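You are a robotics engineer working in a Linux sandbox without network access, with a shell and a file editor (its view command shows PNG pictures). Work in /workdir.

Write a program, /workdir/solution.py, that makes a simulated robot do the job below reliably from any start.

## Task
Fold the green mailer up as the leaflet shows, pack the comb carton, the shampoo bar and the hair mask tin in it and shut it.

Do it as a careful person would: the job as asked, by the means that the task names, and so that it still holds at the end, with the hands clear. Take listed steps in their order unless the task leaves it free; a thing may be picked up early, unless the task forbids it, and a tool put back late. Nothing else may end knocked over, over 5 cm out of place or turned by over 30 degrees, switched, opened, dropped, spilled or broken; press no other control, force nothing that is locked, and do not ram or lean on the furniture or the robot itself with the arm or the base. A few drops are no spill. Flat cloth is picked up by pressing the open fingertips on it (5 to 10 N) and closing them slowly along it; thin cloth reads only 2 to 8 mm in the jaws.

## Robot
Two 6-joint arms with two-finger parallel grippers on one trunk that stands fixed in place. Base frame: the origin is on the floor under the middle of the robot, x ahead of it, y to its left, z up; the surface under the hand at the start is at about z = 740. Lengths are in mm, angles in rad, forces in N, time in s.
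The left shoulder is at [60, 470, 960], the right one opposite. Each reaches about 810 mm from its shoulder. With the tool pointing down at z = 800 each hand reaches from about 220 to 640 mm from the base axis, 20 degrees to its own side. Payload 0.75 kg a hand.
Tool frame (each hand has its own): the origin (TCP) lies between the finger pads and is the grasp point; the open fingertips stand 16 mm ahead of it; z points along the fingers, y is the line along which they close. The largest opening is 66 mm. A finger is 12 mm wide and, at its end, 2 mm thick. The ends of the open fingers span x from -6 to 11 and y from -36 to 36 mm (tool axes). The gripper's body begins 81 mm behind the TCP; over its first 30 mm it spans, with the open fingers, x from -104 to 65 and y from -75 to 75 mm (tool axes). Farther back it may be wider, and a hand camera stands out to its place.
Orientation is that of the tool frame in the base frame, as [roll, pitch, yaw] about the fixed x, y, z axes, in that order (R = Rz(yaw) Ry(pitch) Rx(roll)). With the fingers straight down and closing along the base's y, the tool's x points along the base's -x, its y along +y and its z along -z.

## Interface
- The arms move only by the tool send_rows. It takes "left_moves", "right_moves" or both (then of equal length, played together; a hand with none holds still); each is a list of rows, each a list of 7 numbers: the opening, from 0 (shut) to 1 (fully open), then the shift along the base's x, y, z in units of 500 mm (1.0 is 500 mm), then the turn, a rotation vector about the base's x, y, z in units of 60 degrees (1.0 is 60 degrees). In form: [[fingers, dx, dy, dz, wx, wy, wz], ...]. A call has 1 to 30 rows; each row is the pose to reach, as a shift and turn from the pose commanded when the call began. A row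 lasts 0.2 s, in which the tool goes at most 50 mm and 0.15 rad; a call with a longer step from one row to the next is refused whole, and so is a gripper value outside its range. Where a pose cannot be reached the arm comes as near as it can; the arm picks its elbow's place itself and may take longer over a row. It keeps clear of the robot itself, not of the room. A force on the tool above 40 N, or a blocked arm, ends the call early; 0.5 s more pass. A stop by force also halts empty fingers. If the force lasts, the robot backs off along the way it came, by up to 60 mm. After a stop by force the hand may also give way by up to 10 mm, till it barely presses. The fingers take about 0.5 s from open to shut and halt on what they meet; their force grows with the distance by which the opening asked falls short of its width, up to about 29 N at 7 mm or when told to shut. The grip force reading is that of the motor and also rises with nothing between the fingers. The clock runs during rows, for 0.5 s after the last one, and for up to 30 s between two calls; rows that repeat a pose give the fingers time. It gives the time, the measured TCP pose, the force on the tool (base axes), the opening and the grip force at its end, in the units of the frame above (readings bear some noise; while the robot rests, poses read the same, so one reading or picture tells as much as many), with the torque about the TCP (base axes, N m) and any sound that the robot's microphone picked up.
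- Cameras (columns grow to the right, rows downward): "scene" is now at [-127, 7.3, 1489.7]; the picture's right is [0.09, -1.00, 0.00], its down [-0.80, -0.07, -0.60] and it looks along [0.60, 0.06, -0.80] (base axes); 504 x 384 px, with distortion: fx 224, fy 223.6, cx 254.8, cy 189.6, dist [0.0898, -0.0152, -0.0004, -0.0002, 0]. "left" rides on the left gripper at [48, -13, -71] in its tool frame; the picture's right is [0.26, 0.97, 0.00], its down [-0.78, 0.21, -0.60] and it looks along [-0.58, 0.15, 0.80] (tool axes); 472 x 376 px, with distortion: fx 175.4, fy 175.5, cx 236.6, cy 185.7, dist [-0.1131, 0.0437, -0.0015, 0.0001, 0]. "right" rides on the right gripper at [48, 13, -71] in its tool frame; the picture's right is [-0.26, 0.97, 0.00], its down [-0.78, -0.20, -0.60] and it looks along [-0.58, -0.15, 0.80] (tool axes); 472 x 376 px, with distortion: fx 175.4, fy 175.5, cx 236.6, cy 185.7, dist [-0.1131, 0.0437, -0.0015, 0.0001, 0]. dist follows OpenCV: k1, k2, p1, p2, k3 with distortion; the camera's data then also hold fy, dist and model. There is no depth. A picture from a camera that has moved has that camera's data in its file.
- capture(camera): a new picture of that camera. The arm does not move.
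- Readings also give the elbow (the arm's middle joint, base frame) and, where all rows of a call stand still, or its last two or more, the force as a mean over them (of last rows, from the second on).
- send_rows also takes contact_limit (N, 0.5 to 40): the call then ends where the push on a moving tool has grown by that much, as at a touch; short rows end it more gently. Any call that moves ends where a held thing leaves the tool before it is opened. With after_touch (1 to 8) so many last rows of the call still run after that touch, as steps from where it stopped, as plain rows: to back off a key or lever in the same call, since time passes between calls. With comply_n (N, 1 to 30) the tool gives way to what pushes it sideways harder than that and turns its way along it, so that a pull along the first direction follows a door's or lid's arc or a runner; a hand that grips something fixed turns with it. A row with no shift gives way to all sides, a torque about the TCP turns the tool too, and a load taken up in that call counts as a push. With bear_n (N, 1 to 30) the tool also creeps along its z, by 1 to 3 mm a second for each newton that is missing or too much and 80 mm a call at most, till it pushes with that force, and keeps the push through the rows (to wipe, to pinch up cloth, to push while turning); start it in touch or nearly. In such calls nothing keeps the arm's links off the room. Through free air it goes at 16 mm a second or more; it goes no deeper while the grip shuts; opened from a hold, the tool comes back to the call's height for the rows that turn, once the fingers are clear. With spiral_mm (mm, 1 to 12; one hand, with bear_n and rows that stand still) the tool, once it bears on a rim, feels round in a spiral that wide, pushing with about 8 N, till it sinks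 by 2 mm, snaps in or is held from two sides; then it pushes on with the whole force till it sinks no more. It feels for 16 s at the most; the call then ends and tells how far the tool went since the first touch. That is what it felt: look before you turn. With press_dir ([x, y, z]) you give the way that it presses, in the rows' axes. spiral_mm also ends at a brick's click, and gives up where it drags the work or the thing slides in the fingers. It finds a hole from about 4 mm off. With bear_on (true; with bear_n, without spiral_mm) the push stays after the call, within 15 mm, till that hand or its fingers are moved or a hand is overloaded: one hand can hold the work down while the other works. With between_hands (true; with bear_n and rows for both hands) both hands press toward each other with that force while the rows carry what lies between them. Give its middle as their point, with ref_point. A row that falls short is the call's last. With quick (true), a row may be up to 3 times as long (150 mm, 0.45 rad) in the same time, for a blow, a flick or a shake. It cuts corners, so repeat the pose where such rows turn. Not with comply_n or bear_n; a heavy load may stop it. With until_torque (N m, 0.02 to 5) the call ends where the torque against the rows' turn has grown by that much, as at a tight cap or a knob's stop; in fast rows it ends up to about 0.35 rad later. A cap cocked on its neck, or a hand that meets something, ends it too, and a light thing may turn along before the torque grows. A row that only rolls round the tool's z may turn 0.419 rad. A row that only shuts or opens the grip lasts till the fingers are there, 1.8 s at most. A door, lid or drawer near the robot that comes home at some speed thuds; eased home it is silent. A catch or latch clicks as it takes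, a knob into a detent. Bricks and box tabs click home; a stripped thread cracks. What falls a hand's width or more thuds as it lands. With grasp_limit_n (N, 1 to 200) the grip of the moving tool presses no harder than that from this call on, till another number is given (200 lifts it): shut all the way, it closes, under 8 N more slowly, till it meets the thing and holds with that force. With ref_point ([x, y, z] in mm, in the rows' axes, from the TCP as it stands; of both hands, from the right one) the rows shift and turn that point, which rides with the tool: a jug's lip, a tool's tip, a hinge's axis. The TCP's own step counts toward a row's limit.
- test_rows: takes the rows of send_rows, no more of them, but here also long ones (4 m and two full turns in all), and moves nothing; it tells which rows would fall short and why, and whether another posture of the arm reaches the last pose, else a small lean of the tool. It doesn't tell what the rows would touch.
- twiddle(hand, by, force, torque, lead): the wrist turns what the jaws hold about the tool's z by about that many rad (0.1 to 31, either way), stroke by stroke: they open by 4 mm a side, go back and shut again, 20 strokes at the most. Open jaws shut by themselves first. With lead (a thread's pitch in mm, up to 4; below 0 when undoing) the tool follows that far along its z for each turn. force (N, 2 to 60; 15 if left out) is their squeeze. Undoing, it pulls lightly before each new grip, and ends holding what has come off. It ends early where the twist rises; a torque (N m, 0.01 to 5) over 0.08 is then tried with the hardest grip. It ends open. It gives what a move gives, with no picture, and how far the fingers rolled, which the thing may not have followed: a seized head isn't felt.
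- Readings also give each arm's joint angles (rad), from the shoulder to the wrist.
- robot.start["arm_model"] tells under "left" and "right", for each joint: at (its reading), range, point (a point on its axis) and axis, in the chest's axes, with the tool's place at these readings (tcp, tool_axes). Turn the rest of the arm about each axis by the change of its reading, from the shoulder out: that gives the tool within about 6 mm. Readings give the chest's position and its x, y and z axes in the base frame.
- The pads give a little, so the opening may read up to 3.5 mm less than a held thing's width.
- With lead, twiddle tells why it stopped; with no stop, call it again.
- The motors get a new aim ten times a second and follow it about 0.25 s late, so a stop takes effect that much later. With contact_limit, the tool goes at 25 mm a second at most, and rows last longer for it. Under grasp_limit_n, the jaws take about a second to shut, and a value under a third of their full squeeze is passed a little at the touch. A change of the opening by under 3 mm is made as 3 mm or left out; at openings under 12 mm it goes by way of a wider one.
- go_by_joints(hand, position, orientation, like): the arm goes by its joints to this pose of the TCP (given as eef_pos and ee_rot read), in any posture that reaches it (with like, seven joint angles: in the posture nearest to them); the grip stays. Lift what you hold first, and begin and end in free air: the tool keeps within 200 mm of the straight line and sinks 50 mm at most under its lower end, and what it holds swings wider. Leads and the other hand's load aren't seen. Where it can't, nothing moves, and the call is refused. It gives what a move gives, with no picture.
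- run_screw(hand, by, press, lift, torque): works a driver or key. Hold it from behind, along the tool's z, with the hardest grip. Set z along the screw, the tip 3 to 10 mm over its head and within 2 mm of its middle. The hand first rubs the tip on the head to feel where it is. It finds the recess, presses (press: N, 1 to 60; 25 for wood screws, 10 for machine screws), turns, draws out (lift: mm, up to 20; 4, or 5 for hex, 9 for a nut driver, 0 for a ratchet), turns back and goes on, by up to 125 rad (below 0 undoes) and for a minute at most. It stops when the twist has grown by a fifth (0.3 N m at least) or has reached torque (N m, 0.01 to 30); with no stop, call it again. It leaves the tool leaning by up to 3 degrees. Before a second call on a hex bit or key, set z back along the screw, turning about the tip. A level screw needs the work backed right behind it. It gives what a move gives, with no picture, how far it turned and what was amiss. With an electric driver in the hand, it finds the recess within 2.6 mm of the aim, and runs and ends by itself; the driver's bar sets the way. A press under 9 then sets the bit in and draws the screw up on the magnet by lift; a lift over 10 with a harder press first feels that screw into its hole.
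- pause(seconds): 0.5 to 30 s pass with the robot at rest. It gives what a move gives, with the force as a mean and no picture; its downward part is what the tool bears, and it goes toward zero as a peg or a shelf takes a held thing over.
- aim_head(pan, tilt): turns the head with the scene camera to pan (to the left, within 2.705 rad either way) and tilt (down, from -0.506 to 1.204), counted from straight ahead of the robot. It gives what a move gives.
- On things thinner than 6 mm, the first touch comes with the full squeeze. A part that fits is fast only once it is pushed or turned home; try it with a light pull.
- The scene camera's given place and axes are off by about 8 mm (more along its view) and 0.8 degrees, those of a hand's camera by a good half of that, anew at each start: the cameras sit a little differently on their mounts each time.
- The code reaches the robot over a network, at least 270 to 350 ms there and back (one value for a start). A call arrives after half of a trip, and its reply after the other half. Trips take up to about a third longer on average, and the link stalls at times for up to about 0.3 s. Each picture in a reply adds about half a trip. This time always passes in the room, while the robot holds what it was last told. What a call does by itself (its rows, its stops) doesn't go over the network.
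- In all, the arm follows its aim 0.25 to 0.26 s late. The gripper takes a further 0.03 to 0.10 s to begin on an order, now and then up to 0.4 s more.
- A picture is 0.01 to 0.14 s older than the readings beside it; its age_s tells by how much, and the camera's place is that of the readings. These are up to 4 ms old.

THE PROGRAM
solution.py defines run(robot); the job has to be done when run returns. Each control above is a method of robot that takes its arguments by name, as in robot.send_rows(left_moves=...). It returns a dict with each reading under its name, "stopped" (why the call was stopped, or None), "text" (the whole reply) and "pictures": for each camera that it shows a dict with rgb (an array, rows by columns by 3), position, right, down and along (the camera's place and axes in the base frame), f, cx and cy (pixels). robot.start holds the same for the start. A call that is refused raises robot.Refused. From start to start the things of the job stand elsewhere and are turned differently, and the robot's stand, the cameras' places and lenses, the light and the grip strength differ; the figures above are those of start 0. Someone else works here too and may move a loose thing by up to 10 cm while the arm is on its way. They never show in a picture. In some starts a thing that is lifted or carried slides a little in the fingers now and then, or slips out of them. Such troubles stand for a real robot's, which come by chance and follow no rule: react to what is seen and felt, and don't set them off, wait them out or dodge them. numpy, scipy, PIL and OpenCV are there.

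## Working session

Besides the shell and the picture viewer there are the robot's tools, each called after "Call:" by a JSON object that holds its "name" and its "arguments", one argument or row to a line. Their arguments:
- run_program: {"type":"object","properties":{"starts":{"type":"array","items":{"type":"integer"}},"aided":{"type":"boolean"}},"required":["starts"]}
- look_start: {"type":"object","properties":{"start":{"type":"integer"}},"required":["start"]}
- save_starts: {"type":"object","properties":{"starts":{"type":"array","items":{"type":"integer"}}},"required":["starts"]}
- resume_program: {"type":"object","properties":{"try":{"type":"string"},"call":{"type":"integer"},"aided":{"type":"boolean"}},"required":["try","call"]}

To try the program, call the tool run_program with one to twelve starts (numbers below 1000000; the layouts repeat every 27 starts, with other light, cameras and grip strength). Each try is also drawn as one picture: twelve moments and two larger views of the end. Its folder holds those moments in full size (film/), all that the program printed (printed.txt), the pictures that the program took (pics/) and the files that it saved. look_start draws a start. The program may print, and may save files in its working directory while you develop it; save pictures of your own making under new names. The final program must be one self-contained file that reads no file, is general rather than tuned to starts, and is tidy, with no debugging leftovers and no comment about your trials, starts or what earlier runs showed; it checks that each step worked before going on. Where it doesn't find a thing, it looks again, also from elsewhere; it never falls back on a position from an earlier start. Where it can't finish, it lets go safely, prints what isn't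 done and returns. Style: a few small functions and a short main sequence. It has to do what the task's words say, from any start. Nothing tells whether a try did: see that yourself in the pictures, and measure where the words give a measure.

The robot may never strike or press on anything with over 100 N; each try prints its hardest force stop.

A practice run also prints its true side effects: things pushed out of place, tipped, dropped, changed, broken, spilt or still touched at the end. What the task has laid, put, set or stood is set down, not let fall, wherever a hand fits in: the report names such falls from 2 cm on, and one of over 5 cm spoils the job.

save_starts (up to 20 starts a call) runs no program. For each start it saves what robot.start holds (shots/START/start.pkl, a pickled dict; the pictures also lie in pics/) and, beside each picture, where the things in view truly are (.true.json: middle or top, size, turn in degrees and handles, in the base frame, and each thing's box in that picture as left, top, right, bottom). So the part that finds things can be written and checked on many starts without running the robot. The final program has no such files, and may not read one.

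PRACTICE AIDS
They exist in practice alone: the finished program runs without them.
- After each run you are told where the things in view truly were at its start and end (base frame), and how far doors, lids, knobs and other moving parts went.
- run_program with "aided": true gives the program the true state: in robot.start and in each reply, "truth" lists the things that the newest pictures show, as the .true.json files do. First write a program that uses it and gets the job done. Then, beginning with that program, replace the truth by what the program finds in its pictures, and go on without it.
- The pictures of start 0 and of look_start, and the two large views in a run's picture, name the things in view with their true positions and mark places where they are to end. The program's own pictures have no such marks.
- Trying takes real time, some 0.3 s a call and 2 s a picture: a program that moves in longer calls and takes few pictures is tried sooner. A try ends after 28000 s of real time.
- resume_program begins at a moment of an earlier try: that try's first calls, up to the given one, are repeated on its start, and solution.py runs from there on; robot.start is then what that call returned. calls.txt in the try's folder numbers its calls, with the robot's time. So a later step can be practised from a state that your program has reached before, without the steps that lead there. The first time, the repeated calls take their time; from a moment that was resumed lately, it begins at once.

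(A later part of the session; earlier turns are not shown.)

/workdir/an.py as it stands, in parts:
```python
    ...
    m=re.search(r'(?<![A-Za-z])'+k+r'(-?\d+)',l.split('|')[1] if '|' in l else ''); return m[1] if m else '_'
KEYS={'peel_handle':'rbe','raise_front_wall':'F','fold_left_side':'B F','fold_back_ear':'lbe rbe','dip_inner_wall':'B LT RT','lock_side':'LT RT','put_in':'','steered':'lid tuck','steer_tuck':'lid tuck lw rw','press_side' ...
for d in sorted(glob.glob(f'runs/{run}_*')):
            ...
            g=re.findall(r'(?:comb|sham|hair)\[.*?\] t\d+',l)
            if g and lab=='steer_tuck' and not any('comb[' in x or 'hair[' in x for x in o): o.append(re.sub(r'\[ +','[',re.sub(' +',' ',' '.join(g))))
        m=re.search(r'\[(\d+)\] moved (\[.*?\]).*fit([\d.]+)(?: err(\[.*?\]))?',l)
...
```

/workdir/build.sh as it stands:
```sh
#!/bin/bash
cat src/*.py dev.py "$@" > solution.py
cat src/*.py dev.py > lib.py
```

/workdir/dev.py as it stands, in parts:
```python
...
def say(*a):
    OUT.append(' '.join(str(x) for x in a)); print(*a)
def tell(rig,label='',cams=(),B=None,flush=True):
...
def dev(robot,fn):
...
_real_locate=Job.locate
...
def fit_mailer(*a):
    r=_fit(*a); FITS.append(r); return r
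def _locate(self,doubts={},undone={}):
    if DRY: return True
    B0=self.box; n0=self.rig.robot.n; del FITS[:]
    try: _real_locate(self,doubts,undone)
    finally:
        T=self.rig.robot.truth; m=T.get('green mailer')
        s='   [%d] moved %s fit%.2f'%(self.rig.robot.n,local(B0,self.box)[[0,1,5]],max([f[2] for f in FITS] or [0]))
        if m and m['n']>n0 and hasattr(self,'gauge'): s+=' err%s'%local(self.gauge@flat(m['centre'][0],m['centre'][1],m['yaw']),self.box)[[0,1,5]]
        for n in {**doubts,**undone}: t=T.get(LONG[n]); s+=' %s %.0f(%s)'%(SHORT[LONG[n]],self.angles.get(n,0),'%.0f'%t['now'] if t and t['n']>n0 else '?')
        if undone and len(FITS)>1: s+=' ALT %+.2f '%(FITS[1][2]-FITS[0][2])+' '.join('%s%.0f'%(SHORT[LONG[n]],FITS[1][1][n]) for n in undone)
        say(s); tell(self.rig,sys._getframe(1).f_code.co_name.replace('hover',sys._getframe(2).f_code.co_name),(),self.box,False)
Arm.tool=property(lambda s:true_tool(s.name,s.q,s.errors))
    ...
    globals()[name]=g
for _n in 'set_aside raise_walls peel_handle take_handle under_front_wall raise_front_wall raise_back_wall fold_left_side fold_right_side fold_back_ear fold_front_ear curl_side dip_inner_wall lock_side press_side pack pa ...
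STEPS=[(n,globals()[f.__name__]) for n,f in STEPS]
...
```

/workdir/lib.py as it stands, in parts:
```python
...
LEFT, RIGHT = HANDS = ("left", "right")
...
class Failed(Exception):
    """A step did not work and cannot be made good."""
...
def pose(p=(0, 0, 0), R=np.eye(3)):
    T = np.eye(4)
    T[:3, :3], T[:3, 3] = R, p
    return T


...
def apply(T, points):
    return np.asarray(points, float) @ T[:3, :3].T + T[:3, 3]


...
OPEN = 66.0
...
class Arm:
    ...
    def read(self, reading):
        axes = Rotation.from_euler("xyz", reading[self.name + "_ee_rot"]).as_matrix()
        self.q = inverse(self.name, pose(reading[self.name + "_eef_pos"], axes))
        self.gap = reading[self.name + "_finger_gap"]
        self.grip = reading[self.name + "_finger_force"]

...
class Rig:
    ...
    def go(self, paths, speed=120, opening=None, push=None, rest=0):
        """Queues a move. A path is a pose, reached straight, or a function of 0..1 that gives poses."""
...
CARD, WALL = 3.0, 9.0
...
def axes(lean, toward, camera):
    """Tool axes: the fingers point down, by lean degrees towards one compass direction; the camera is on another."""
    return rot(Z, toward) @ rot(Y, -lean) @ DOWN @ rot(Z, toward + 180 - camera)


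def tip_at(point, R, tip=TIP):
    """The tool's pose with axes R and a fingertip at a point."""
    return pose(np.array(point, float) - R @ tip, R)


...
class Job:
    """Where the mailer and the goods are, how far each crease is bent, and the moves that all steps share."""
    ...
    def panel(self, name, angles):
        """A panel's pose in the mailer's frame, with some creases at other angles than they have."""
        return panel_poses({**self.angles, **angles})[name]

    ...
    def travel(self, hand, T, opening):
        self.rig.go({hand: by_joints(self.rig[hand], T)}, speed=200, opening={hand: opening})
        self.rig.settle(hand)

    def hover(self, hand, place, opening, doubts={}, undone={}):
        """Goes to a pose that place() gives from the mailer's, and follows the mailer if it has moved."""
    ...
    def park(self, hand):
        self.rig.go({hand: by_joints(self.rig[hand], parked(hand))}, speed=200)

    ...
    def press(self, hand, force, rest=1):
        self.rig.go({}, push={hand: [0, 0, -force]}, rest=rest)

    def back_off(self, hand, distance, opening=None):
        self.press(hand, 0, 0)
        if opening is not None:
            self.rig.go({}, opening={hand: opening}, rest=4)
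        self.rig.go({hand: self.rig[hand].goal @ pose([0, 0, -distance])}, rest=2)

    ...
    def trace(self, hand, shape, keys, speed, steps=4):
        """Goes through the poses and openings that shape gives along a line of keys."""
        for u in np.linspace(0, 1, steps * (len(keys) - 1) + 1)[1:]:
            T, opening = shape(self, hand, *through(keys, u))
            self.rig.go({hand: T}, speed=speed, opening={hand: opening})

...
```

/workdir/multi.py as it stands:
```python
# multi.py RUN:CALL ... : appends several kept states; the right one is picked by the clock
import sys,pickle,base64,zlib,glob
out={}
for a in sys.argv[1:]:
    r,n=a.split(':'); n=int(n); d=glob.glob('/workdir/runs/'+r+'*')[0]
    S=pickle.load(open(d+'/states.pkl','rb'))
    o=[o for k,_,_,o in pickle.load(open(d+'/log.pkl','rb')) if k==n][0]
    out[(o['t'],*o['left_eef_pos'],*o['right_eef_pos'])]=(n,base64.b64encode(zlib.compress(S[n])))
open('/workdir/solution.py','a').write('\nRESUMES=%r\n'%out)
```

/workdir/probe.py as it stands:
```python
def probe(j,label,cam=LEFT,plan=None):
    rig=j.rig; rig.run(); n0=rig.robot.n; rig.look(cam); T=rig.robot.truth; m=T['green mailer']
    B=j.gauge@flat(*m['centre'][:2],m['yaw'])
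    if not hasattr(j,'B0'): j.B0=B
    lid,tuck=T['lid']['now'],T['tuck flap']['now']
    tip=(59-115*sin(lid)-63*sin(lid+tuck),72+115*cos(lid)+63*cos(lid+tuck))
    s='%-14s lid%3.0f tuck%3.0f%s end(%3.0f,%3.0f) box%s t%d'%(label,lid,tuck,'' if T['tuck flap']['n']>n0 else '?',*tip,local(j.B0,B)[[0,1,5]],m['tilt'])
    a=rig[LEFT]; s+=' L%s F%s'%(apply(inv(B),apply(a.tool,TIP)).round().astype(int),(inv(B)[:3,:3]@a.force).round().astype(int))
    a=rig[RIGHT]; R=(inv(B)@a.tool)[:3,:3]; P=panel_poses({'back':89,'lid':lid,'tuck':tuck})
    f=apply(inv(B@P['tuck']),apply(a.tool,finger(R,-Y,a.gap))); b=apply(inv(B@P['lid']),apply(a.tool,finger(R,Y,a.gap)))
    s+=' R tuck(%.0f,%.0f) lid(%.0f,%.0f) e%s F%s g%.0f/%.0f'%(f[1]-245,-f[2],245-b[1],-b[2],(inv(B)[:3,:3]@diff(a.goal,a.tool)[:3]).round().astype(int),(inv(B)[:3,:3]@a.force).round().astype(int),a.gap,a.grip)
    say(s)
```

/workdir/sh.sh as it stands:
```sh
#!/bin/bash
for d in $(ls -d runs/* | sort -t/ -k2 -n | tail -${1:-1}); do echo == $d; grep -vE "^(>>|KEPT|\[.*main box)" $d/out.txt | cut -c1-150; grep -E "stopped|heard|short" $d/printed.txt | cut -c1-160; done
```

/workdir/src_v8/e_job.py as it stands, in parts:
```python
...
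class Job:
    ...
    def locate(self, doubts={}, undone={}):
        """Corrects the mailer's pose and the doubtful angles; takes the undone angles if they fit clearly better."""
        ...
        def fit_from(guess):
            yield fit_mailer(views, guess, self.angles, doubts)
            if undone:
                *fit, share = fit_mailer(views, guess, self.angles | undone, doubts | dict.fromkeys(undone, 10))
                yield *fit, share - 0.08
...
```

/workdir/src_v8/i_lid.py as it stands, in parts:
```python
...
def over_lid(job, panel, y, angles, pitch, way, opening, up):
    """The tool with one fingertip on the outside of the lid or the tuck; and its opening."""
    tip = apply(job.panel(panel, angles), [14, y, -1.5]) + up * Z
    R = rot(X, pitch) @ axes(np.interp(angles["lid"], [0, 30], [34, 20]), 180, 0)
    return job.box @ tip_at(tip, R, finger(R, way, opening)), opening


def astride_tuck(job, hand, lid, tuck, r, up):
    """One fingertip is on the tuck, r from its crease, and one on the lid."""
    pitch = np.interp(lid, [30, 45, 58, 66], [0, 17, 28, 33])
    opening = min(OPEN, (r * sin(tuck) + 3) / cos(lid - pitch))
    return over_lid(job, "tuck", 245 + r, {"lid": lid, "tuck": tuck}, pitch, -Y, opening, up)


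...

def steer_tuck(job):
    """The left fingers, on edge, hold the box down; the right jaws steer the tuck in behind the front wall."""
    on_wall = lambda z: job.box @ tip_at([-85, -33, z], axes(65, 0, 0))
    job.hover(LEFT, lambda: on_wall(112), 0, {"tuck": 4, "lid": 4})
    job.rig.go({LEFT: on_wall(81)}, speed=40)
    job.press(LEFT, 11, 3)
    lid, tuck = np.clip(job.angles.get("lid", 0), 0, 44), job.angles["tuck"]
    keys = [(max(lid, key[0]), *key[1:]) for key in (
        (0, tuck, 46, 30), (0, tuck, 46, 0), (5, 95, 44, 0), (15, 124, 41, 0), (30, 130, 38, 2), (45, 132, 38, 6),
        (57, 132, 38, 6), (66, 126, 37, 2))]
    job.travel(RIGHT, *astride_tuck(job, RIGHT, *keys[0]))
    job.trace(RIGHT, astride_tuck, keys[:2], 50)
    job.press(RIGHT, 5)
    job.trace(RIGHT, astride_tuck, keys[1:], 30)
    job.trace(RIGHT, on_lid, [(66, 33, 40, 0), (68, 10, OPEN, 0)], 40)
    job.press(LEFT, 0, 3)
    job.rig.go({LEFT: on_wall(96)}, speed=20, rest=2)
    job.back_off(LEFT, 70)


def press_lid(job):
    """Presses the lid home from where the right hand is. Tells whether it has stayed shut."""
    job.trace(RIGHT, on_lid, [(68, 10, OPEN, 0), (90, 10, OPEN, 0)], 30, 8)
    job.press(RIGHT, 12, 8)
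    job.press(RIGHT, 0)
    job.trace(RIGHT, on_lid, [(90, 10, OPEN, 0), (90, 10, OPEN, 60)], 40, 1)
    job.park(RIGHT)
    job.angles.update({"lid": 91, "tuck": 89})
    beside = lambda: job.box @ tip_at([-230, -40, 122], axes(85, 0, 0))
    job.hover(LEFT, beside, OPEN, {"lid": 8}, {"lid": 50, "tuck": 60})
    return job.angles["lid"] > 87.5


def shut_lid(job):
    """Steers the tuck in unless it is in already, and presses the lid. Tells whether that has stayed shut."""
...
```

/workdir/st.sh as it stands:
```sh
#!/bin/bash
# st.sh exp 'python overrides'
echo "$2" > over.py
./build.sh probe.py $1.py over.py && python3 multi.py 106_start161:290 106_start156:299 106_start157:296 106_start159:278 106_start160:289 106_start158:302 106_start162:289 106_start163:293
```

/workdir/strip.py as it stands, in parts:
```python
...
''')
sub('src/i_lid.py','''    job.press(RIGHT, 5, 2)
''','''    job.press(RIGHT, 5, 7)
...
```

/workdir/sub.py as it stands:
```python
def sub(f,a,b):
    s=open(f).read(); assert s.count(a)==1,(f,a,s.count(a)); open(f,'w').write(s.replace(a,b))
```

```bash
cd /workdir && cut -c1-220 peek3.py | head -40; for r in 113 114 115; do echo == $r; head -30 runs/${r}_start301/printed.txt | grep -v "^ *$" | cut -c1-200; done
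```

```text
def run(robot):
    s=robot.start
    print([l for l in s['text'].split('\n') if not l.startswith(('left_j','right_j','left_el','right_el','chest','head','left_ft','right_ft','left joints','right joints'))])
    for c in ('scene','left'): robot.capture(camera=c)
== 113
None {'green mailer': ([429.0, -25.0, 741.0], -92.0, 0), 'lid': 91.2, 'front wall': 89.3, 'tuck flap': 88.4, 'back wall': 91.1}
None {'green mailer': ([429.0, -25.0, 741.0], -92.0, 0), 'lid': 91.2, 'front wall': 89.3, 'tuck flap': 88.4, 'back wall': 91.1}
None {'green mailer': ([429.0, -25.0, 741.0], -92.0, 0), 'lid': 91.2, 'front wall': 89.3, 'tuck flap': 88.4, 'back wall': 91.1}
None {'green mailer': ([429.0, -25.0, 741.0], -92.0, 0), 'lid': 91.2, 'front wall': 89.3, 'tuck flap': 88.4, 'back wall': 91.1}
None {'green mailer': ([429.0, -25.0, 741.0], -92.0, 0), 'lid': 91.2, 'front wall': 89.3, 'tuck flap': 88.4, 'back wall': 91.1}
None {'green mailer': ([429.0, -25.0, 741.0], -92.0, 0), 'lid': 91.2, 'front wall': 89.3, 'tuck flap': 88.4, 'back wall': 91.1}
None {'green mailer': ([429.0, -25.0, 741.0], -92.0, 0), 'lid': 91.2, 'front wall': 89.3, 'tuck flap': 88.4, 'back wall': 91.1}
None {'green mailer': ([429.0, -25.0, 741.0], -92.0, 0), 'lid': 91.2, 'front wall': 89.3, 'tuck flap': 88.4, 'back wall': 91.1}
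== 114
None {'green mailer': ([429.0, -25.0, 741.0], -92.0, 0), 'lid': 91.2, 'front wall': 89.3, 'tuck flap': 88.4, 'back wall': 91.1}
None {'green mailer': ([429.0, -25.0, 741.0], -92.0, 0), 'lid': 91.2, 'front wall': 89.3, 'tuck flap': 88.4, 'back wall': 91.1}
None {'green mailer': ([429.0, -25.0, 741.0], -92.0, 0), 'lid': 91.2, 'front wall': 89.3, 'tuck flap': 88.4, 'back wall': 91.1}
None {'green mailer': ([429.0, -25.0, 741.0], -92.0, 0), 'lid': 91.2, 'front wall': 89.3, 'tuck flap': 88.4, 'back wall': 91.1}
None {'green mailer': ([429.0, -25.0, 741.0], -92.0, 0), 'lid': 91.2, 'front wall': 89.3, 'tuck flap': 88.4, 'back wall': 91.1}
None {'green mailer': ([429.0, -25.0, 741.0], -92.0, 0), 'lid': 91.2, 'front wall': 89.3, 'tuck flap': 88.4, 'back wall': 91.1}
None {'green mailer': ([429.0, -25.0, 741.0], -92.0, 0), 'lid': 91.2, 'front wall': 89.3, 'tuck flap': 88.4, 'back wall': 91.1}
None {'green mailer': ([429.0, -25.0, 741.0], -92.0, 0), 'lid': 91.2, 'front wall': 89.3, 'tuck flap': 88.4, 'back wall': 91.1}
== 115
['t: 956.3', 'left_eef_pos: [368.9, 74.3, 826.9]', 'left_ee_rot: [-3.099, -1.054, -1.726]', 'left_wrist_force: [6.6, -4.4, -8.8]', 'left_mean force: [7.77, -4.83, -9.06]', 'left_finger_gap: 0.0', 'lef
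```

```bash
cd /workdir && ./st.sh e67 'ERR=(0,-9,3); HOLD=15'
```

```text
(no output)
```

Call:
{"name": "resume_program", "arguments": {
  "try": "runs/106_start161",
  "call": 290,
  "aided": true
}}

```text
start 161: the program ran to its end; ended at 957 s after 33 calls; force stops 0; side effects: none; picture: runs/118_start161/film.png
truly, at the start (base frame, mm): green mailer middle [363.0, -148.0, 741.0], turned -111.0 degrees; comb carton middle [565.0, 137.0, 748.0], turned 129.0 degrees; green mailer inside top [367.0, -150.0, 743.0], turned -111.0 degrees; shampoo bar middle [353.0, 166.0, 750.0], turned -88.0 degrees; hair mask tin middle [454.0, 182.0, 749.0], turned 131.0 degrees; green mailer front wall middle [275.0, -114.0, 741.0], turned to 0.0 degrees (shut 90.0, open 0.0); green mailer right front ear middle [234.0, -223.0, 741.0], turned to -0.0 degrees (shut 90.0, open 0.0); green mailer right outer wall middle [316.0, -268.0, 741.0], turned to -0.0 degrees (shut 90.0, open 0.0); green mailer back wall middle [451.0, -183.0, 741.0], turned to -0.0 degrees (shut 90.0, open 0.0); green mailer left front ear middle [319.0, -6.0, 741.0], turned to -0.0 degrees (shut 90.0, open 0.0); green mailer left inner wall middle [438.0, 44.0, 741.0], turned to 0.0 degrees (shut 90.0, open 0.0); green mailer left outer wall middle [410.0, -28.0, 741.0], turned to -0.0 degrees (shut 90.0, open 0.0); green mailer right wall top middle [302.0, -305.0, 741.0], turned to 0.0 degrees (shut 90.0, open 0.0); green mailer left wall top middle [424.0, 8.0, 741.0], turned to 0.0 degrees (shut 90.0, open 0.0); green mailer right back ear middle [407.0, -291.0, 741.0], turned to 0.0 degrees (shut 90.0, open 0.0); green mailer left back ear middle [492.0, -74.0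, 741.0], turned to 0.0 degrees (shut 90.0, open 0.0)
truly, at the end (base frame, mm): green mailer left wall top middle [404.0, 76.0, 813.0], turned to 90.4 degrees (shut 90.0, open 0.0); green mailer left outer wall middle [404.0, 80.0, 777.0], turned to 89.6 degrees (shut 90.0, open 0.0); green mailer left inner wall middle [404.0, 73.0, 778.0], turned to 89.1 degrees (shut 90.0, open 0.0); green mailer lid middle [407.0, -14.0, 810.0], turned to 91.2 degrees (shut 90.0, open 0.0); green mailer front wall middle [347.0, -15.0, 777.0], turned to 89.3 degrees (shut 90.0, open 0.0); green mailer right wall top middle [409.0, -104.0, 813.0], turned to 89.3 degrees (shut 90.0, open 0.0); green mailer right outer wall middle [409.0, -107.0, 777.0], turned to 89.6 degrees (shut 90.0, open 0.0); green mailer right inner wall middle [409.0, -100.0, 778.0], turned to 90.1 degrees (shut 90.0, open 0.0)
truly, parts that move: green mailer front wall turns from 90 (shut) to 0 (open) degrees: 0 at the start, 0 to 89.8 on the way, 89.3 at the end; green mailer right front ear turns from 90 (shut) to 0 (open) degrees: -0 at the start, -0 to -0 on the way, -0 at the end; green mailer right outer wall turns from 90 (shut) to 0 (open) degrees: -0 at the start, -0 to 90 on the way, 89.6 at the end; green mailer back wall turns from 90 (shut) to 0 (open) degrees: -0 at the start, -0 to 91.1 on the way, 91.1 at the end; green mailer left front ear turns from 90 (shut) to 0 (open) degrees: -0 at the start, -0 to 89.5 on the way, 89.5 at the end; green mailer left inner wall turns from 90 (shut) to 0 (open) degrees: 0 at the start, 0 to 89.1 on the way, 89.1 at the end; green mailer left outer wall turns from 90 (shut) to 0 (open) degrees: -0 at the start, -0 to 89.8 on the way, 89.6 at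 the end; green mailer right wall top turns from 90 (shut) to 0 (open) degrees: 0 at the start, 0 to 90.4 on the way, 89.3 at the end
```

```bash
cd /workdir && ./sh.sh; ./st.sh e67 'ERR=(0,7,-5); HOLD=24'
```

```text
== runs/118_start161
   [296] moved [-0.8  3.3 -0.2] fit0.74 err[1.3 1.4 0.1] tuck 63(63) lid 1(-1)
press          lid -1 tuck 63 end(  5,216) box[0. 0. 0.] t0 L[-85 -32  76] F[ 3  3 17] R tuck(145,-41) lid(-31,-136) e[ 1 -1 -1] F[ 4 -5 -2] g30/0
on tuck        lid  0 tuck 67 end(  0,211) box[0. 0. 0.] t0 L[-85 -32  77] F[3 5 8] R tuck(54,3) lid(-26,-6) e[ 1  0 -1] F[-2  3  7] g44/0
5/95           lid  8 tuck100 end(-18,166) box[0. 0. 0.] t0 L[-85 -32  77] F[1 4 8] R tuck(52,4) lid(11,-4) e[  2  -4 -10] F[-3  3  7] g50/0
15/120         lid 19 tuck114 end(-24,137) box[0. 1. 0.] t0 L[-86 -33  77] F[-1  2 10] R tuck(49,4) lid(30,-5) e[ 0 -3 -4] F[ 3 -1  8] g45/1
30/124         lid 26 tuck114 end(-32,126) box[0. 1. 0.] t0 L[-86 -33  77] F[-1  1 10] R tuck(50,4) lid(36,-5) e[0 3 4] F[11 -9  7] g48/5
45/126         lid 42 tuck114 end(-43,101) box[0. 1. 0.] t0 L[-86 -33  77] F[ 1  0 10] R tuck(48,4) lid(33,-5) e[1 0 3] F[-12   8   2] g46/2
57/126         lid 53 tuck114 end(-46, 80) box[0. 1. 0.] t0 L[-86 -33  77] F[0 0 9] R tuck(47,4) lid(34,-4) e[ 1 -1  2] F[-6  4  0] g47/2
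65/122         lid 66 tuck108 end(-53, 57) box[0.1 3.  0. ] t0 L[-86 -35  77] F[2 3 8] R tuck(36,4) lid(29,-1) e[ 2 -2 -2] F[-3 -1  8] g43/2
on lid         lid 70 tuck104 end(-56, 50) box[0.1 3.  0. ] t0 L[-86 -35  76] F[1 2 9] R tuck(29,31) lid(31,-3) e[ 4  2 -6] F[12 -7  1] g66/1
   [323] moved [-1.   1.9  0.8] fit0.76 err[0.3 0.3 0.9] lid 92(91) tuck 89(88) ALT -0.10 lid50 tuck61
[323 956s] press_lid box[407, -14, 741] -89 t0 | F89 B91 LO89 LT90 LI89 RO89 RT89 RI90 lid91 lw98 rw99 tuck88 Ltab85.4/2.5 Rtab85.3/2.6 comb[  0 -10  
True
   [308] ['stopped in row 9 (right hand): the held thing left the tool; the commanded pose is now the measured one']
```

Call:
{"name": "resume_program", "arguments": {
  "try": "runs/106_start161",
  "call": 290,
  "aided": true
}}

```text
start 161: the program ran to its end; ended at 955 s after 33 calls; force stops 0; side effects: none; picture: runs/119_start161/film.png
truly, at the start (base frame, mm): green mailer middle [363.0, -148.0, 741.0], turned -111.0 degrees; comb carton middle [565.0, 137.0, 748.0], turned 129.0 degrees; green mailer inside top [367.0, -150.0, 743.0], turned -111.0 degrees; shampoo bar middle [353.0, 166.0, 750.0], turned -88.0 degrees; hair mask tin middle [454.0, 182.0, 749.0], turned 131.0 degrees; green mailer front wall middle [275.0, -114.0, 741.0], turned to 0.0 degrees (shut 90.0, open 0.0); green mailer right front ear middle [234.0, -223.0, 741.0], turned to -0.0 degrees (shut 90.0, open 0.0); green mailer right outer wall middle [316.0, -268.0, 741.0], turned to -0.0 degrees (shut 90.0, open 0.0); green mailer back wall middle [451.0, -183.0, 741.0], turned to -0.0 degrees (shut 90.0, open 0.0); green mailer left front ear middle [319.0, -6.0, 741.0], turned to -0.0 degrees (shut 90.0,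 open 0.0); green mailer left inner wall middle [438.0, 44.0, 741.0], turned to 0.0 degrees (shut 90.0, open 0.0); green mailer left outer wall middle [410.0, -28.0, 741.0], turned to -0.0 degrees (shut 90.0, open 0.0); green mailer right wall top middle [302.0, -305.0, 741.0], turned to 0.0 degrees (shut 90.0, open 0.0); green mailer left wall top middle [424.0, 8.0, 741.0], turned to 0.0 degrees (shut 90.0, open 0.0); green mailer right back ear middle [407.0, -291.0, 741.0], turned to 0.0 degrees (shut 90.0, open 0.0); green mailer left back ear middle [492.0, -74.0, 741.0], turned to 0.0 degrees (shut 90.0, open 0.0)
truly, at the end (base frame, mm): green mailer left wall top middle [401.0, 78.0, 813.0], turned to 90.3 degrees (shut 90.0, open 0.0); green mailer left outer wall middle [400.0, 81.0, 777.0], turned to 89.6 degrees (shut 90.0, open 0.0); green mailer left inner wall middle [401.0, 74.0, 778.0], turned to 89.1 degrees (shut 90.0, open 0.0); green mailer lid middle [412.0, -12.0, 810.0], turned to 91.3 degrees (shut 90.0, open 0.0); green mailer front wall middle [353.0, -19.0, 777.0], turned to 89.3 degrees (shut 90.0, open 0.0); green mailer right wall top middle [423.0, -101.0, 813.0], turned to 89.3 degrees (shut 90.0, open 0.0); green mailer right outer wall middle [423.0, -104.0, 777.0], turned to 89.6 degrees (shut 90.0, open 0.0); green mailer right inner wall middle [422.0, -97.0, 778.0], turned to 90.1 degrees (shut 90.0, open 0.0)
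truly, parts that move: green mailer front wall turns from 90 (shut) to 0 (open) degrees: 0 at the start, 0 to 89.8 on the way, 89.3 at the end; green mailer right front ear turns from 90 (shut) to 0 (open) degrees: -0 at the start, -0 to -0 on the way, -0 at the end; green mailer right outer wall turns from 90 (shut) to 0 (open) degrees: -0 at the start, -0 to 90 on the way, 89.6 at the end; green mailer back wall turns from 90 (shut) to 0 (open) degrees: -0 at the start, -0 to 91.1 on the way, 91 at the end; green mailer left front ear turns from 90 (shut) to 0 (open) degrees: -0 at the start, -0 to 89.5 on the way, 89.5 at the end; green mailer left inner wall turns from 90 (shut) to 0 (open) degrees: 0 at the start, 0 to 89.1 on the way, 89.1 at the end; green mailer left outer wall turns from 90 (shut) to 0 (open) degrees: -0 at the start, -0 to 90 on the way, 89.6 at the end; green mailer right wall top turns from 90 (shut) to 0 (open) degrees: 0 at the start, 0 to 90.4 on the way, 89.3 at the end
```

```bash
cd /workdir && ./sh.sh
```

```text
== runs/119_start161
   [296] moved [-0.7  3.3 -0.3] fit0.73 err[1.4 1.4 0. ] tuck 63(63) lid 1(-1)
press          lid -1 tuck 63 end(  5,216) box[0. 0. 0.] t0 L[-86 -32  76] F[ 3  3 25] R tuck(145,-41) lid(-31,-136) e[ 1 -1 -1] F[ 3 -3 -2] g30/0
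on tuck        lid  0 tuck 75 end( -2,203) box[0. 0. 0.] t0 L[-85 -32  76] F[ 0  1 17] R tuck(34,5) lid(-16,10) e[ 1  0 -3] F[ 8 -8  1] g44/1
5/95           lid  8 tuck108 end(-14,158) box[0. 0. 0.] t0 L[-85 -32  76] F[ 0  2 17] R tuck(35,4) lid(12,13) e[ 2 -2 -2] F[-4  5  0] g50/0
15/120         lid 29 tuck114 end(-35,121) box[-1.9  8.   4. ] t0 L[-87 -34  76] F[ 1  1 16] R tuck(30,-2) lid(36,11) e[ -4 -10   0] F[ 13 -19   9] g4
30/124         lid 44 tuck114 end(-44, 96) box[-2.8  9.1  4. ] t0 L[-86 -34  76] F[ 0  2 19] R tuck(27,-5) lid(49,11) e[-3 -6  0] F[ 17 -20   6] g50/4
45/126         lid 54 tuck114 end(-47, 78) box[-2.8 11.1  5. ] t0 L[-87 -36  75] F[-1  1 18] R tuck(33,-2) lid(42,7) e[-2 -6  1] F[-14   8   1] g48/2
57/126         lid 65 tuck114 end(-46, 57) box[-2.8 11.1  5. ] t0 L[-87 -36  75] F[ 0  0 17] R tuck(34,-2) lid(44,5) e[-1 -6 -2] F[-14   6  -2] g48/2
65/122         lid 69 tuck114 end(-45, 51) box[-2.8 12.1  5. ] t0 L[-87 -37  75] F[-1 -1 18] R tuck(36,0) lid(39,1) e[ 0 -3  0] F[-12   4   0] g45/6
on lid         lid 73 tuck102 end(-56, 42) box[-2.8 12.1  5. ] t0 L[-87 -37  75] F[-1  0 18] R tuck(27,21) lid(42,-2) e[ 4  1 -6] F[11 -9  2] g66/0
   [320] moved [-3.   6.5  6.2] fit0.80 err[ 0.2 -0.1  0.2] lid 92(91) tuck 89(88) ALT -0.12 lid52 tuck60
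[320 952s] press_lid box[412, -12, 741] -83 t0 | F89 B91 LO89 LT90 LI89 RO89 RT89 RI90 lid91 lw98 rw99 tuck88 Ltab85.3/2.5 Rtab85.3/2.6 comb[  0 -12  
   [323] moved [0.5 0.5 0.2] fit0.81 err[0.6 0.4 0.4] lid 91(91) tuck 89(88) ALT -0.11 lid48 tuck61
[323 954s] press_lid box[412, -12, 741] -83 t0 | F89 B91 LO89 LT90 LI89 RO89 RT89 RI90 lid91 lw98 rw99 tuck88 Ltab85.3/2.5 Rtab85.3/2.6 comb[  0 -12  
True
```

```bash
cd /workdir && grep -n "^CARD\|CARD =" src/*.py; python3 - <<'EOF'
from sub import sub
f='src/i_lid.py'
sub(f,"[14, y, -1.5]","[-30, y, -1.5]")
s=open(f).read()
a=s.index("def steer_tuck"); b=s.index("def press_lid")
s=s[:a]+'''def under_tuck(job, hand, lid, gap, out):
    """The shut tool, from the side, a gap off the tuck's inner face; and its opening."""
    tip = apply(job.panel("tuck", {"lid": lid}), [48, 287, CARD + gap])
    return job.box @ tip_at(tip, axes(78, 160, 160)) @ pose([0, 0, -out]), 0


def reopen_lid(job):
    """Bends a half shut lid back, by its tuck, till it stands upright by itself."""
    lid = job.angles["lid"]
    job.travel(RIGHT, *under_tuck(job, RIGHT, lid, 24, 70))
    job.trace(RIGHT, under_tuck, [(lid, 24, 70), (lid, 24, 0), (lid - 10, 8, 0)], 60, 2)
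    job.trace(RIGHT, under_tuck, [(lid - 10, 8, 0), (-50, 8, 0), (8, 8, 0)], 70, 16)
    job.trace(RIGHT, under_tuck, [(8, 8, 0), (8, 20, 80)], 70, 1)
    job.park(RIGHT)
    job.angles["lid"] = 2


def steer_tuck(job):
    """The right jaws bend the tuck till it meets the wings, and lead it down behind the front wall."""
    lid, tuck = job.angles["lid"], job.angles["tuck"]
    keys = [(max(lid, key[0]), *key[1:]) for key in (
        (0, tuck, 46, 30), (0, tuck, 46, 0), (5, 95, 46, 0), (15, 120, 47, 0), (30, 124, 47, 2), (45, 126, 47, 4),
        (57, 126, 46, 4), (65, 122, 40, 2))]
    job.travel(RIGHT, *astride_tuck(job, RIGHT, *keys[0]))
    job.trace(RIGHT, astride_tuck, keys[:2], 50)
    job.press(RIGHT, 5)
    job.trace(RIGHT, astride_tuck, keys[1:4], 30)
    job.rig.go({}, push={RIGHT: job.box[:3, :3] @ [0, 3, -4]})
    job.trace(RIGHT, astride_tuck, keys[3:], 30)
    job.press(RIGHT, 5, 0)
    job.trace(RIGHT, on_lid, [(66, 33, 46, 0), (68, 10, OPEN, 0)], 40)


def tuck_in(job):
    """The left fingers, on edge, hold the box down by its wall while the right hand gets the tuck in."""
    on_wall = lambda z: job.box @ tip_at([-85, -33, z], axes(65, 0, 0))
    for _ in range(3):
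        job.hover(LEFT, lambda: on_wall(112), 0, {"tuck": 6, "lid": 6})
        upright = job.angles["lid"] < 15
        job.rig.go({LEFT: on_wall(81)}, speed=40)
        job.press(LEFT, 20, 3)
        (steer_tuck if upright else reopen_lid)(job)
        job.press(LEFT, 0, 3)
        job.rig.go({LEFT: on_wall(96)}, speed=20, rest=2)
        job.back_off(LEFT, 70)
        if upright:
            return
    raise Failed("the lid could not be opened again")


'''+s[b:]
s=s.replace('''        steer_tuck(job)
    else:''','''        tuck_in(job)
    else:''')
open(f,'w').write(s)
sub('dev.py',"shut_lid steer_tuck press_lid","shut_lid tuck_in reopen_lid press_lid")
sub('an.py',"'steer_tuck':'lid tuck lw rw'","'tuck_in':'lid tuck lw rw'")
sub('an.py',"lab=='steer_tuck'","lab=='tuck_in'")
EOF
cat > e68.py <<'EOF'
ERRS=[(0,-32,0)]
_steer=steer_tuck
def steer_tuck(job):
    B=job.box; job.box=B@pose(ERRS.pop(0) if ERRS else (0,0,0)); _steer(job); job.box=B; probe(job,'steered')
_tr=Job.trace
def _trace(job,hand,shape,keys,speed,steps=4):
    if shape is not under_tuck: return _tr(job,hand,shape,keys,speed,steps)
    for a,b in zip(keys,keys[1:]): _tr(job,hand,shape,[a,b],speed,steps); probe(job,'%d/%d/%d'%b)
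Job.trace=_trace
def main(rig,j=None):
    say(any(shut_lid(j) for _ in range(3)))
def run(robot): dev(robot,main)
EOF
./st.sh e68 ''
```

```text
src/c_see.py:5:CARD, WALL = 3.0, 9.0
```

Call:
{"name": "resume_program", "arguments": {
  "try": "runs/106_start161",
  "call": 290,
  "aided": true
}}

```text
start 161: the program ran to its end; ended at 969 s after 32 calls; force stops 0; side effects: none; picture: runs/120_start161/film.png
truly, at the start (base frame, mm): green mailer middle [363.0, -148.0, 741.0], turned -111.0 degrees; comb carton middle [565.0, 137.0, 748.0], turned 129.0 degrees; green mailer inside top [367.0, -150.0, 743.0], turned -111.0 degrees; shampoo bar middle [353.0, 166.0, 750.0], turned -88.0 degrees; hair mask tin middle [454.0, 182.0, 749.0], turned 131.0 degrees; green mailer front wall middle [275.0, -114.0, 741.0], turned to 0.0 degrees (shut 90.0, open 0.0); green mailer right front ear middle [234.0, -223.0, 741.0], turned to -0.0 degrees (shut 90.0, open 0.0); green mailer right outer wall middle [316.0, -268.0, 741.0], turned to -0.0 degrees (shut 90.0, open 0.0); green mailer back wall middle [451.0, -183.0, 741.0], turned to -0.0 degrees (shut 90.0, open 0.0); green mailer left front ear middle [319.0, -6.0, 741.0], turned to -0.0 degrees (shut 90.0, open 0.0); green mailer left inner wall middle [438.0, 44.0, 741.0], turned to 0.0 degrees (shut 90.0, open 0.0); green mailer left outer wall middle [410.0, -28.0, 741.0], turned to -0.0 degrees (shut 90.0, open 0.0); green mailer right wall top middle [302.0, -305.0, 741.0], turned to 0.0 degrees (shut 90.0, open 0.0); green mailer left wall top middle [424.0, 8.0, 741.0], turned to 0.0 degrees (shut 90.0, open 0.0); green mailer right back ear middle [407.0, -291.0, 741.0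], turned to 0.0 degrees (shut 90.0, open 0.0); green mailer left back ear middle [492.0, -74.0, 741.0], turned to 0.0 degrees (shut 90.0, open 0.0)
truly, at the end (base frame, mm): green mailer middle [446.0, -11.0, 741.0], turned -82.0 degrees; comb carton middle [435.0, -12.0, 751.0], turned 97.0 degrees; shampoo bar middle [440.0, -13.0, 769.0], turned 9.0 degrees; hair mask tin middle [441.0, -10.0, 788.0], turned 78.0 degrees; green mailer left wall top middle [433.0, 79.0, 813.0], turned to 90.2 degrees (shut 90.0, open 0.0); green mailer left lid wing middle [453.0, 69.0, 860.0], turned to 98.3 degrees (shut 90.0, open 0.0); green mailer left inner wall middle [434.0, 75.0, 778.0], turned to 89.3 degrees (shut 90.0, open 0.0); green mailer left outer wall middle [433.0, 82.0, 777.0], turned to 89.6 degrees (shut 90.0, open 0.0); green mailer front wall middle [387.0, -19.0, 777.0], turned to 89.3 degrees (shut 90.0, open 0.0); green mailer tuck flap middle [443.0, -11.0, 929.0], turned to 61.8 degrees (shut 90.0, open 0.0); green mailer lid middle [489.0, -4.0, 868.0], turned to 16.9 degrees (shut 90.0, open 0.0); green mailer back wall middle [505.0, -2.0, 777.0], turned to 89.2 degrees (shut 90.0, open 0.0); green mailer right lid wing middle [476.0, -85.0, 860.0], turned to 98.9 degrees (shut 90.0, open 0.0); green mailer right wall top middle [459.0, -100.0, 813.0], turned to 89.3 degrees (shut 90.0, open 0.0); green mailer right inner wall middle [458.0, -96.0, 778.0], turned to 90.2 degrees (shut 90.0, open 0.0); green mailer right outer wall middle [459.0, -103.0, 777.0], turned to 89.6 degrees (shut 90.0, open 0.0)
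truly, parts that move: green mailer front wall turns from 90 (shut) to 0 (open) degrees: 0 at the start, 0 to 89.8 on the way, 89.3 at the end; green mailer right front ear turns from 90 (shut) to 0 (open) degrees: -0 at the start, -0 to 89.5 on the way, 89.5 at the end; green mailer right outer wall turns from 90 (shut) to 0 (open) degrees: -0 at the start, -0 to 90 on the way, 89.6 at the end; green mailer back wall turns from 90 (shut) to 0 (open) degrees: -0 at the start, -0 to 90.4 on the way, 89.2 at the end; green mailer left front ear turns from 90 (shut) to 0 (open) degrees: -0 at the start, -0 to 89.5 on the way, 89.5 at the end; green mailer left inner wall turns from 90 (shut) to 0 (open) degrees: 0 at the start, 0 to 89.3 on the way, 89.3 at the end; green mailer left outer wall turns from 90 (shut) to 0 (open) degrees: -0 at the start, -0 to 89.6 on the way, 89.6 at the end; green mailer right wall top turns from 90 (shut) to 0 (open) degrees: 0 at the start, 0 to 90.4 on the way, 89.3 at the end
```

```bash
cd /workdir && sed -i 's/main box/(main|tuck_in|press_lid) box/' sh.sh && ./sh.sh
```

```text
== runs/120_start161
   [296] moved [-0.7  3.4 -0.1] fit0.74 err[1.4 1.5 0.1] tuck 63(63) lid 1(-1)
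steered        lid 20 tuck 70 end(-44,180) box[0. 0. 0.] t0 L[-88 -44  75] F[ 1  0 13] R tuck(146,-100) lid(53,-108) e[ 3 -2 -9] F[ 12 -10   2] g66/0
   [305] moved [-3.4 39.4  6.1] fit0.55 err[-0.  -1.1 -0.7] lid 43(17) tuck 66(62) ALT +0.14 lid43 tuck66
   [308] moved [-0.6  2.9  2.2] fit0.62 err[-0.6  1.8  1.5] lid 45(17) tuck 66(62) ALT +0.00 lid45 tuck68
FALSE press_lid
FALSE shut_lid
   [314] moved [-22.2  27.4  41.1] fit0.37 err[-23.5  28.6  42.6] tuck 66(62) lid 33(17)
   [322] moved [ 5.3 -7.7 41.3] fit0.22 err[-14.4  26.5  83.8] tuck 68(62) lid 30(17)
EXC the mailer is not to be seen in the shape that it should have [('<genexpr>', 1853), ('g', 1815), ('shut_lid', 1650), ('g', 1815), ('tuck_in', 1621
```

```bash
cd /workdir && grep -n "locate(\|hover(" src/*.py | cut -c1-170
```

```text
src/e_job.py:43:    def locate(self, doubts={}, undone={}):
src/e_job.py:64:    def hover(self, hand, place, opening, doubts={}, undone={}):
src/e_job.py:69:            self.locate(doubts, undone)
src/f_walls.py:16:    job.hover(RIGHT, lambda: grip(-1.5, 30, 0), 60)
src/f_walls.py:29:    job.locate({HANDLE: 12})
src/f_walls.py:70:    job.locate({"front": 8, HANDLE: 10})
src/f_walls.py:83:    job.locate({"front": 10}, {"front": 0})
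src/f_walls.py:93:    job.locate({"front": 6, "left front ear": 8, "right front ear": 8})
src/f_walls.py:104:    job.hover(RIGHT, lambda: grip(0, 14, 45) @ pose([0, 0, -20]), 60, {HANDLE: 10})
src/f_walls.py:130:    job.locate()
src/g_sides.py:30:    job.locate({"back": 3}, {ear: min(before, 50)})
src/g_sides.py:39:    job.hover(hand, lambda: grip(job.angles[ear], 45), 44, {ear: 8, "front": 3})
src/g_sides.py:88:    job.locate({"back": 3, hand + " outer": 3, hand + " top": 5, hand + " inner": 5})
src/g_sides.py:114:    job.locate({"back": 2}, {hand + " outer": 48, hand + " top": 40, hand + " inner": 70})
src/g_sides.py:124:    job.hover(hand, lambda: on_side(job, hand, 105), 0)
src/g_sides.py:138:    job.locate({}, {"back": 20})
src/g_sides.py:149:    job.locate({"back": 4})
src/g_sides.py:159:    job.hover(LEFT, lambda: at_side(job, LEFT, 73.5, 105, 0, 30)[0], 30, {HANDLE: 10})
src/g_sides.py:164:    job.locate({"back": 4, HANDLE: 10})
src/g_sides.py:167:    job.locate()
src/g_sides.py:173:    job.locate({"back": 3})
src/h_pack.py:195:    job.locate()
src/i_lid.py:10:    job.hover(hand, lambda: grip(65), 36)
src/i_lid.py:110:        job.hover(LEFT, lambda: on_wall(112), 0, {"tuck": 6, "lid": 6})
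src/i_lid.py:132:    job.hover(LEFT, beside, OPEN, {"lid": 8}, {"lid": 50, "tuck": 60})
```

```bash
cd /workdir && python3 - <<'EOF'
from sub import sub
f='src/e_job.py'
sub(f,'''    def locate(self, doubts={}, undone={}):
        """Corrects the mailer's pose and the doubtful angles; takes the undone angles if they fit clearly better."""''',
'''    def locate(self, doubts={}, *mishaps):
        """Corrects the mailer's pose and the doubtful angles; takes a mishap's angles if they fit clearly better."""''')
sub(f,'''            if undone:
                *fit, share = fit_mailer(views, guess, self.angles | undone, doubts | dict.fromkeys(undone, 10))''',
'''            for angles in mishaps:
                *fit, share = fit_mailer(views, guess, self.angles | angles, doubts | dict.fromkeys(angles, 10))''')
sub(f,"opening, doubts={}, undone={}):","opening, *doubts):")
sub(f,"self.locate(doubts, undone)","self.locate(*doubts)")
sub('src/i_lid.py','{"lid": 50, "tuck": 60})','{"lid": 50, "tuck": 60}, {"lid": 12, "tuck": 60})')
sub('dev.py',"def _locate(self,doubts={},undone={}):\n","def _locate(self,doubts={},*mishaps):\n    undone=mishaps[0] if mishaps else {}\n")
sub('dev.py',"_real_locate(self,doubts,undone)","_real_locate(self,doubts,*mishaps)")
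sub('dev.py',"        say(s); tell(self.rig,sys","        if len(mishaps)>1: s+=' alt2 %+.2f'%(FITS[2][2]-FITS[0][2])\n        say(s); tell(self.rig,sys")
EOF
./st.sh e68 'ERRS=[(0,-32,0),(0,-20,0)]'
```

```text
(no output)
```

Call:
{"name": "resume_program", "arguments": {
  "try": "runs/106_start161",
  "call": 290,
  "aided": true
}}

```text
start 161: the program ran to its end; ended at 1034 s after 58 calls; force stops 0; side effects: none; picture: runs/121_start161/film.png
truly, at the start (base frame, mm): green mailer middle [363.0, -148.0, 741.0], turned -111.0 degrees; comb carton middle [565.0, 137.0, 748.0], turned 129.0 degrees; green mailer inside top [367.0, -150.0, 743.0], turned -111.0 degrees; shampoo bar middle [353.0, 166.0, 750.0], turned -88.0 degrees; hair mask tin middle [454.0, 182.0, 749.0], turned 131.0 degrees; green mailer front wall middle [275.0, -114.0, 741.0], turned to 0.0 degrees (shut 90.0, open 0.0); green mailer right front ear middle [234.0, -223.0, 741.0], turned to -0.0 degrees (shut 90.0, open 0.0); green mailer right outer wall middle [316.0, -268.0, 741.0], turned to -0.0 degrees (shut 90.0, open 0.0); green mailer back wall middle [451.0, -183.0, 741.0], turned to -0.0 degrees (shut 90.0, open 0.0); green mailer left front ear middle [319.0, -6.0, 741.0], turned to -0.0 degrees (shut 90.0, open 0.0); green mailer left inner wall middle [438.0, 44.0, 741.0], turned to 0.0 degrees (shut 90.0, open 0.0); green mailer left outer wall middle [410.0, -28.0, 741.0], turned to -0.0 degrees (shut 90.0, open 0.0); green mailer right wall top middle [302.0, -305.0, 741.0], turned to 0.0 degrees (shut 90.0, open 0.0); green mailer left wall top middle [424.0, 8.0, 741.0], turned to 0.0 degrees (shut 90.0, open 0.0); green mailer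 right back ear middle [407.0, -291.0, 741.0], turned to 0.0 degrees (shut 90.0, open 0.0); green mailer left back ear middle [492.0, -74.0, 741.0], turned to 0.0 degrees (shut 90.0, open 0.0)
truly, at the end (base frame, mm): green mailer middle [481.0, -5.0, 741.0], turned -76.0 degrees; comb carton middle [467.0, -8.0, 751.0], turned 103.0 degrees; green mailer inside top [485.0, -4.0, 743.0], turned -76.0 degrees; shampoo bar middle [471.0, -8.0, 769.0], turned 14.0 degrees; hair mask tin middle [472.0, -6.0, 788.0], turned 84.0 degrees; green mailer left wall top middle [459.0, 83.0, 813.0], turned to 90.0 degrees (shut 90.0, open 0.0); green mailer left lid wing middle [507.0, 83.0, 874.0], turned to 98.2 degrees (shut 90.0, open 0.0); green mailer left outer wall middle [458.0, 86.0, 777.0], turned to 89.6 degrees (shut 90.0, open 0.0); green mailer left inner wall middle [460.0, 79.0, 778.0], turned to 89.4 degrees (shut 90.0, open 0.0); green mailer front wall middle [423.0, -19.0, 777.0], turned to 89.4 degrees (shut 90.0, open 0.0); green mailer lid middle [551.0, 13.0, 869.0], turned to -11.7 degrees (shut 90.0, open 0.0); green mailer back wall middle [539.0, 10.0, 777.0], turned to 89.2 degrees (shut 90.0, open 0.0); green mailer tuck flap middle [543.0, 11.0, 949.0], turned to 52.7 degrees (shut 90.0, open 0.0); green mailer right lid wing middle [545.0, -69.0, 874.0], turned to 98.8 degrees (shut 90.0, open 0.0); green mailer right wall top middle [503.0, -92.0, 813.0], turned to 89.3 degrees (shut 90.0, open 0.0); green mailer right inner wall middle [502.0, -88.0, 778.0], turned to 90.1 degrees (shut 90.0, open 0.0)
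truly, parts that move: green mailer front wall turns from 90 (shut) to 0 (open) degrees: 0 at the start, 0 to 89.9 on the way, 89.4 at the end; green mailer right front ear turns from 90 (shut) to 0 (open) degrees: -0 at the start, -0 to 89.5 on the way, 89.5 at the end; green mailer right outer wall turns from 90 (shut) to 0 (open) degrees: -0 at the start, -0 to 90 on the way, 89.6 at the end; green mailer back wall turns from 90 (shut) to 0 (open) degrees: -0 at the start, -0 to 89.8 on the way, 89.2 at the end; green mailer left front ear turns from 90 (shut) to 0 (open) degrees: -0 at the start, -0 to 89.5 on the way, 89.5 at the end; green mailer left inner wall turns from 90 (shut) to 0 (open) degrees: 0 at the start, 0 to 89.4 on the way, 89.4 at the end; green mailer left outer wall turns from 90 (shut) to 0 (open) degrees: -0 at the start, -0 to 89.8 on the way, 89.6 at the end; green mailer right wall top turns from 90 (shut) to 0 (open) degrees: 0 at the start, 0 to 90.4 on the way, 89.3 at the end
```

```bash
cd /workdir && sed -i 's/cut -c1-150/cut -c1-165/' sh.sh; ./sh.sh
```

```text
== runs/121_start161
   [296] moved [-0.8  3.3 -0.1] fit0.73 err[1.3 1.4 0.2] tuck 63(63) lid 1(-1)
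steered        lid  7 tuck 66 end(-16,204) box[0. 0. 0.] t0 L[-97 -61  60] F[ 0 -1  4] R tuck(145,-155) lid(77,-131) e[ 3 -3 -9] F[ 11 -10   1] g66/0
   [305] moved [-1.1 32.1  6.1] fit0.73 err[0.5 0.4 0.3] lid 9(7) tuck 60(66) ALT +0.15 lid48 tuck57 alt2 +0.36
   [308] moved [0.6 1.1 0.7] fit0.79 err[1.1 1.6 1. ] lid 9(7) tuck 60(66) ALT -0.22 lid48 tuck59 alt2 +0.00
FALSE press_lid
FALSE shut_lid
   [311] moved [ 0.8 -0.3 -0.8] fit0.73 err[1.9 1.3 0.2] tuck 60(66) lid 9(7)
steered        lid 14 tuck 73 end(-31,187) box[-1.6 28.4  6. ] t0 L[-96 -55  58] F[0 1 3] R tuck(150,-113) lid(67,-111) e[  2  -3 -10] F[ 10 -14   0] g66/0
   [323] moved [-3.  33.4 -0.2] fit0.50 err[ 0.5 -9.1 -6. ] lid 11(15) tuck 60(67) ALT -0.01 lid46 tuck55 alt2 +0.08
   [326] moved [-0.5  5.2  3.9] fit0.69 err[ 0.5 -3.9 -2. ] lid 16(15) tuck 60(67) ALT -0.11 lid46 tuck63 alt2 -0.01
   [329] moved [0.5 3.5 2.3] fit0.72 err[ 1.2 -0.5  0.3] lid 16(15) tuck 60(67) ALT -0.16 lid51 tuck60 alt2 -0.00
FALSE press_lid
FALSE shut_lid
   [332] moved [ 0.8  0.5 -0.3] fit0.79 err[ 1.9  0.1 -0. ] tuck 60(67) lid 15(15)
15/24/0        lid 15 tuck 67 end(-33,192) box[-2.8 42.7  6. ] t0 L[-87 -33  75] F[ 3  3 11] R tuck(45,-23) lid(2,-52) e[ 0 -1 -1] F[  4 -13   4] g0/26
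5/8/0          lid  7 tuck 48 end( -7,223) box[-2.8 42.7  6. ] t0 L[-87 -33  75] F[ 3  4 13] R tuck(34,-18) lid(-10,-38) e[ 1  0 -3] F[  3 -15   3] g0/25
-50/8/0        lid-36 tuck 40 end(124,227) box[-2.7 43.7  6. ] t0 L[-88 -34  75] F[ 1  1 11] R tuck(20,2) lid(-17,-11) e[-1 -1 -1] F[  4 -26   4] g0/26
8/8/0          lid-12 tuck 53 end( 41,232) box[-3.6 44.8  7. ] t0 L[-88 -34  75] F[ 0  2 13] R tuck(60,-61) lid(11,-85) e[ 2  0 -2] F[-4 15 -7] g0/26
8/20/80        lid-12 tuck 53 end( 41,232) box[-3.6 44.8  7. ] t0 L[-88 -35  75] F[ 1  2 14] R tuck(84,-81) lid(12,-117) e[ 0  1 -2] F[-2 12 -7] g0/26
   [348] moved [-1.4  1.   1.7] fit0.81 err[0.3 0.1 0.7] tuck 53(53) lid -10(-12)
EXC the right hand cannot reach [ 485.   -2. 1003.] [('<genexpr>', 1855), ('g', 1817), ('shut_lid', 1650), ('g', 1817), ('tuck_in', 1625), ('steer_tuck', 1848), ('st
```

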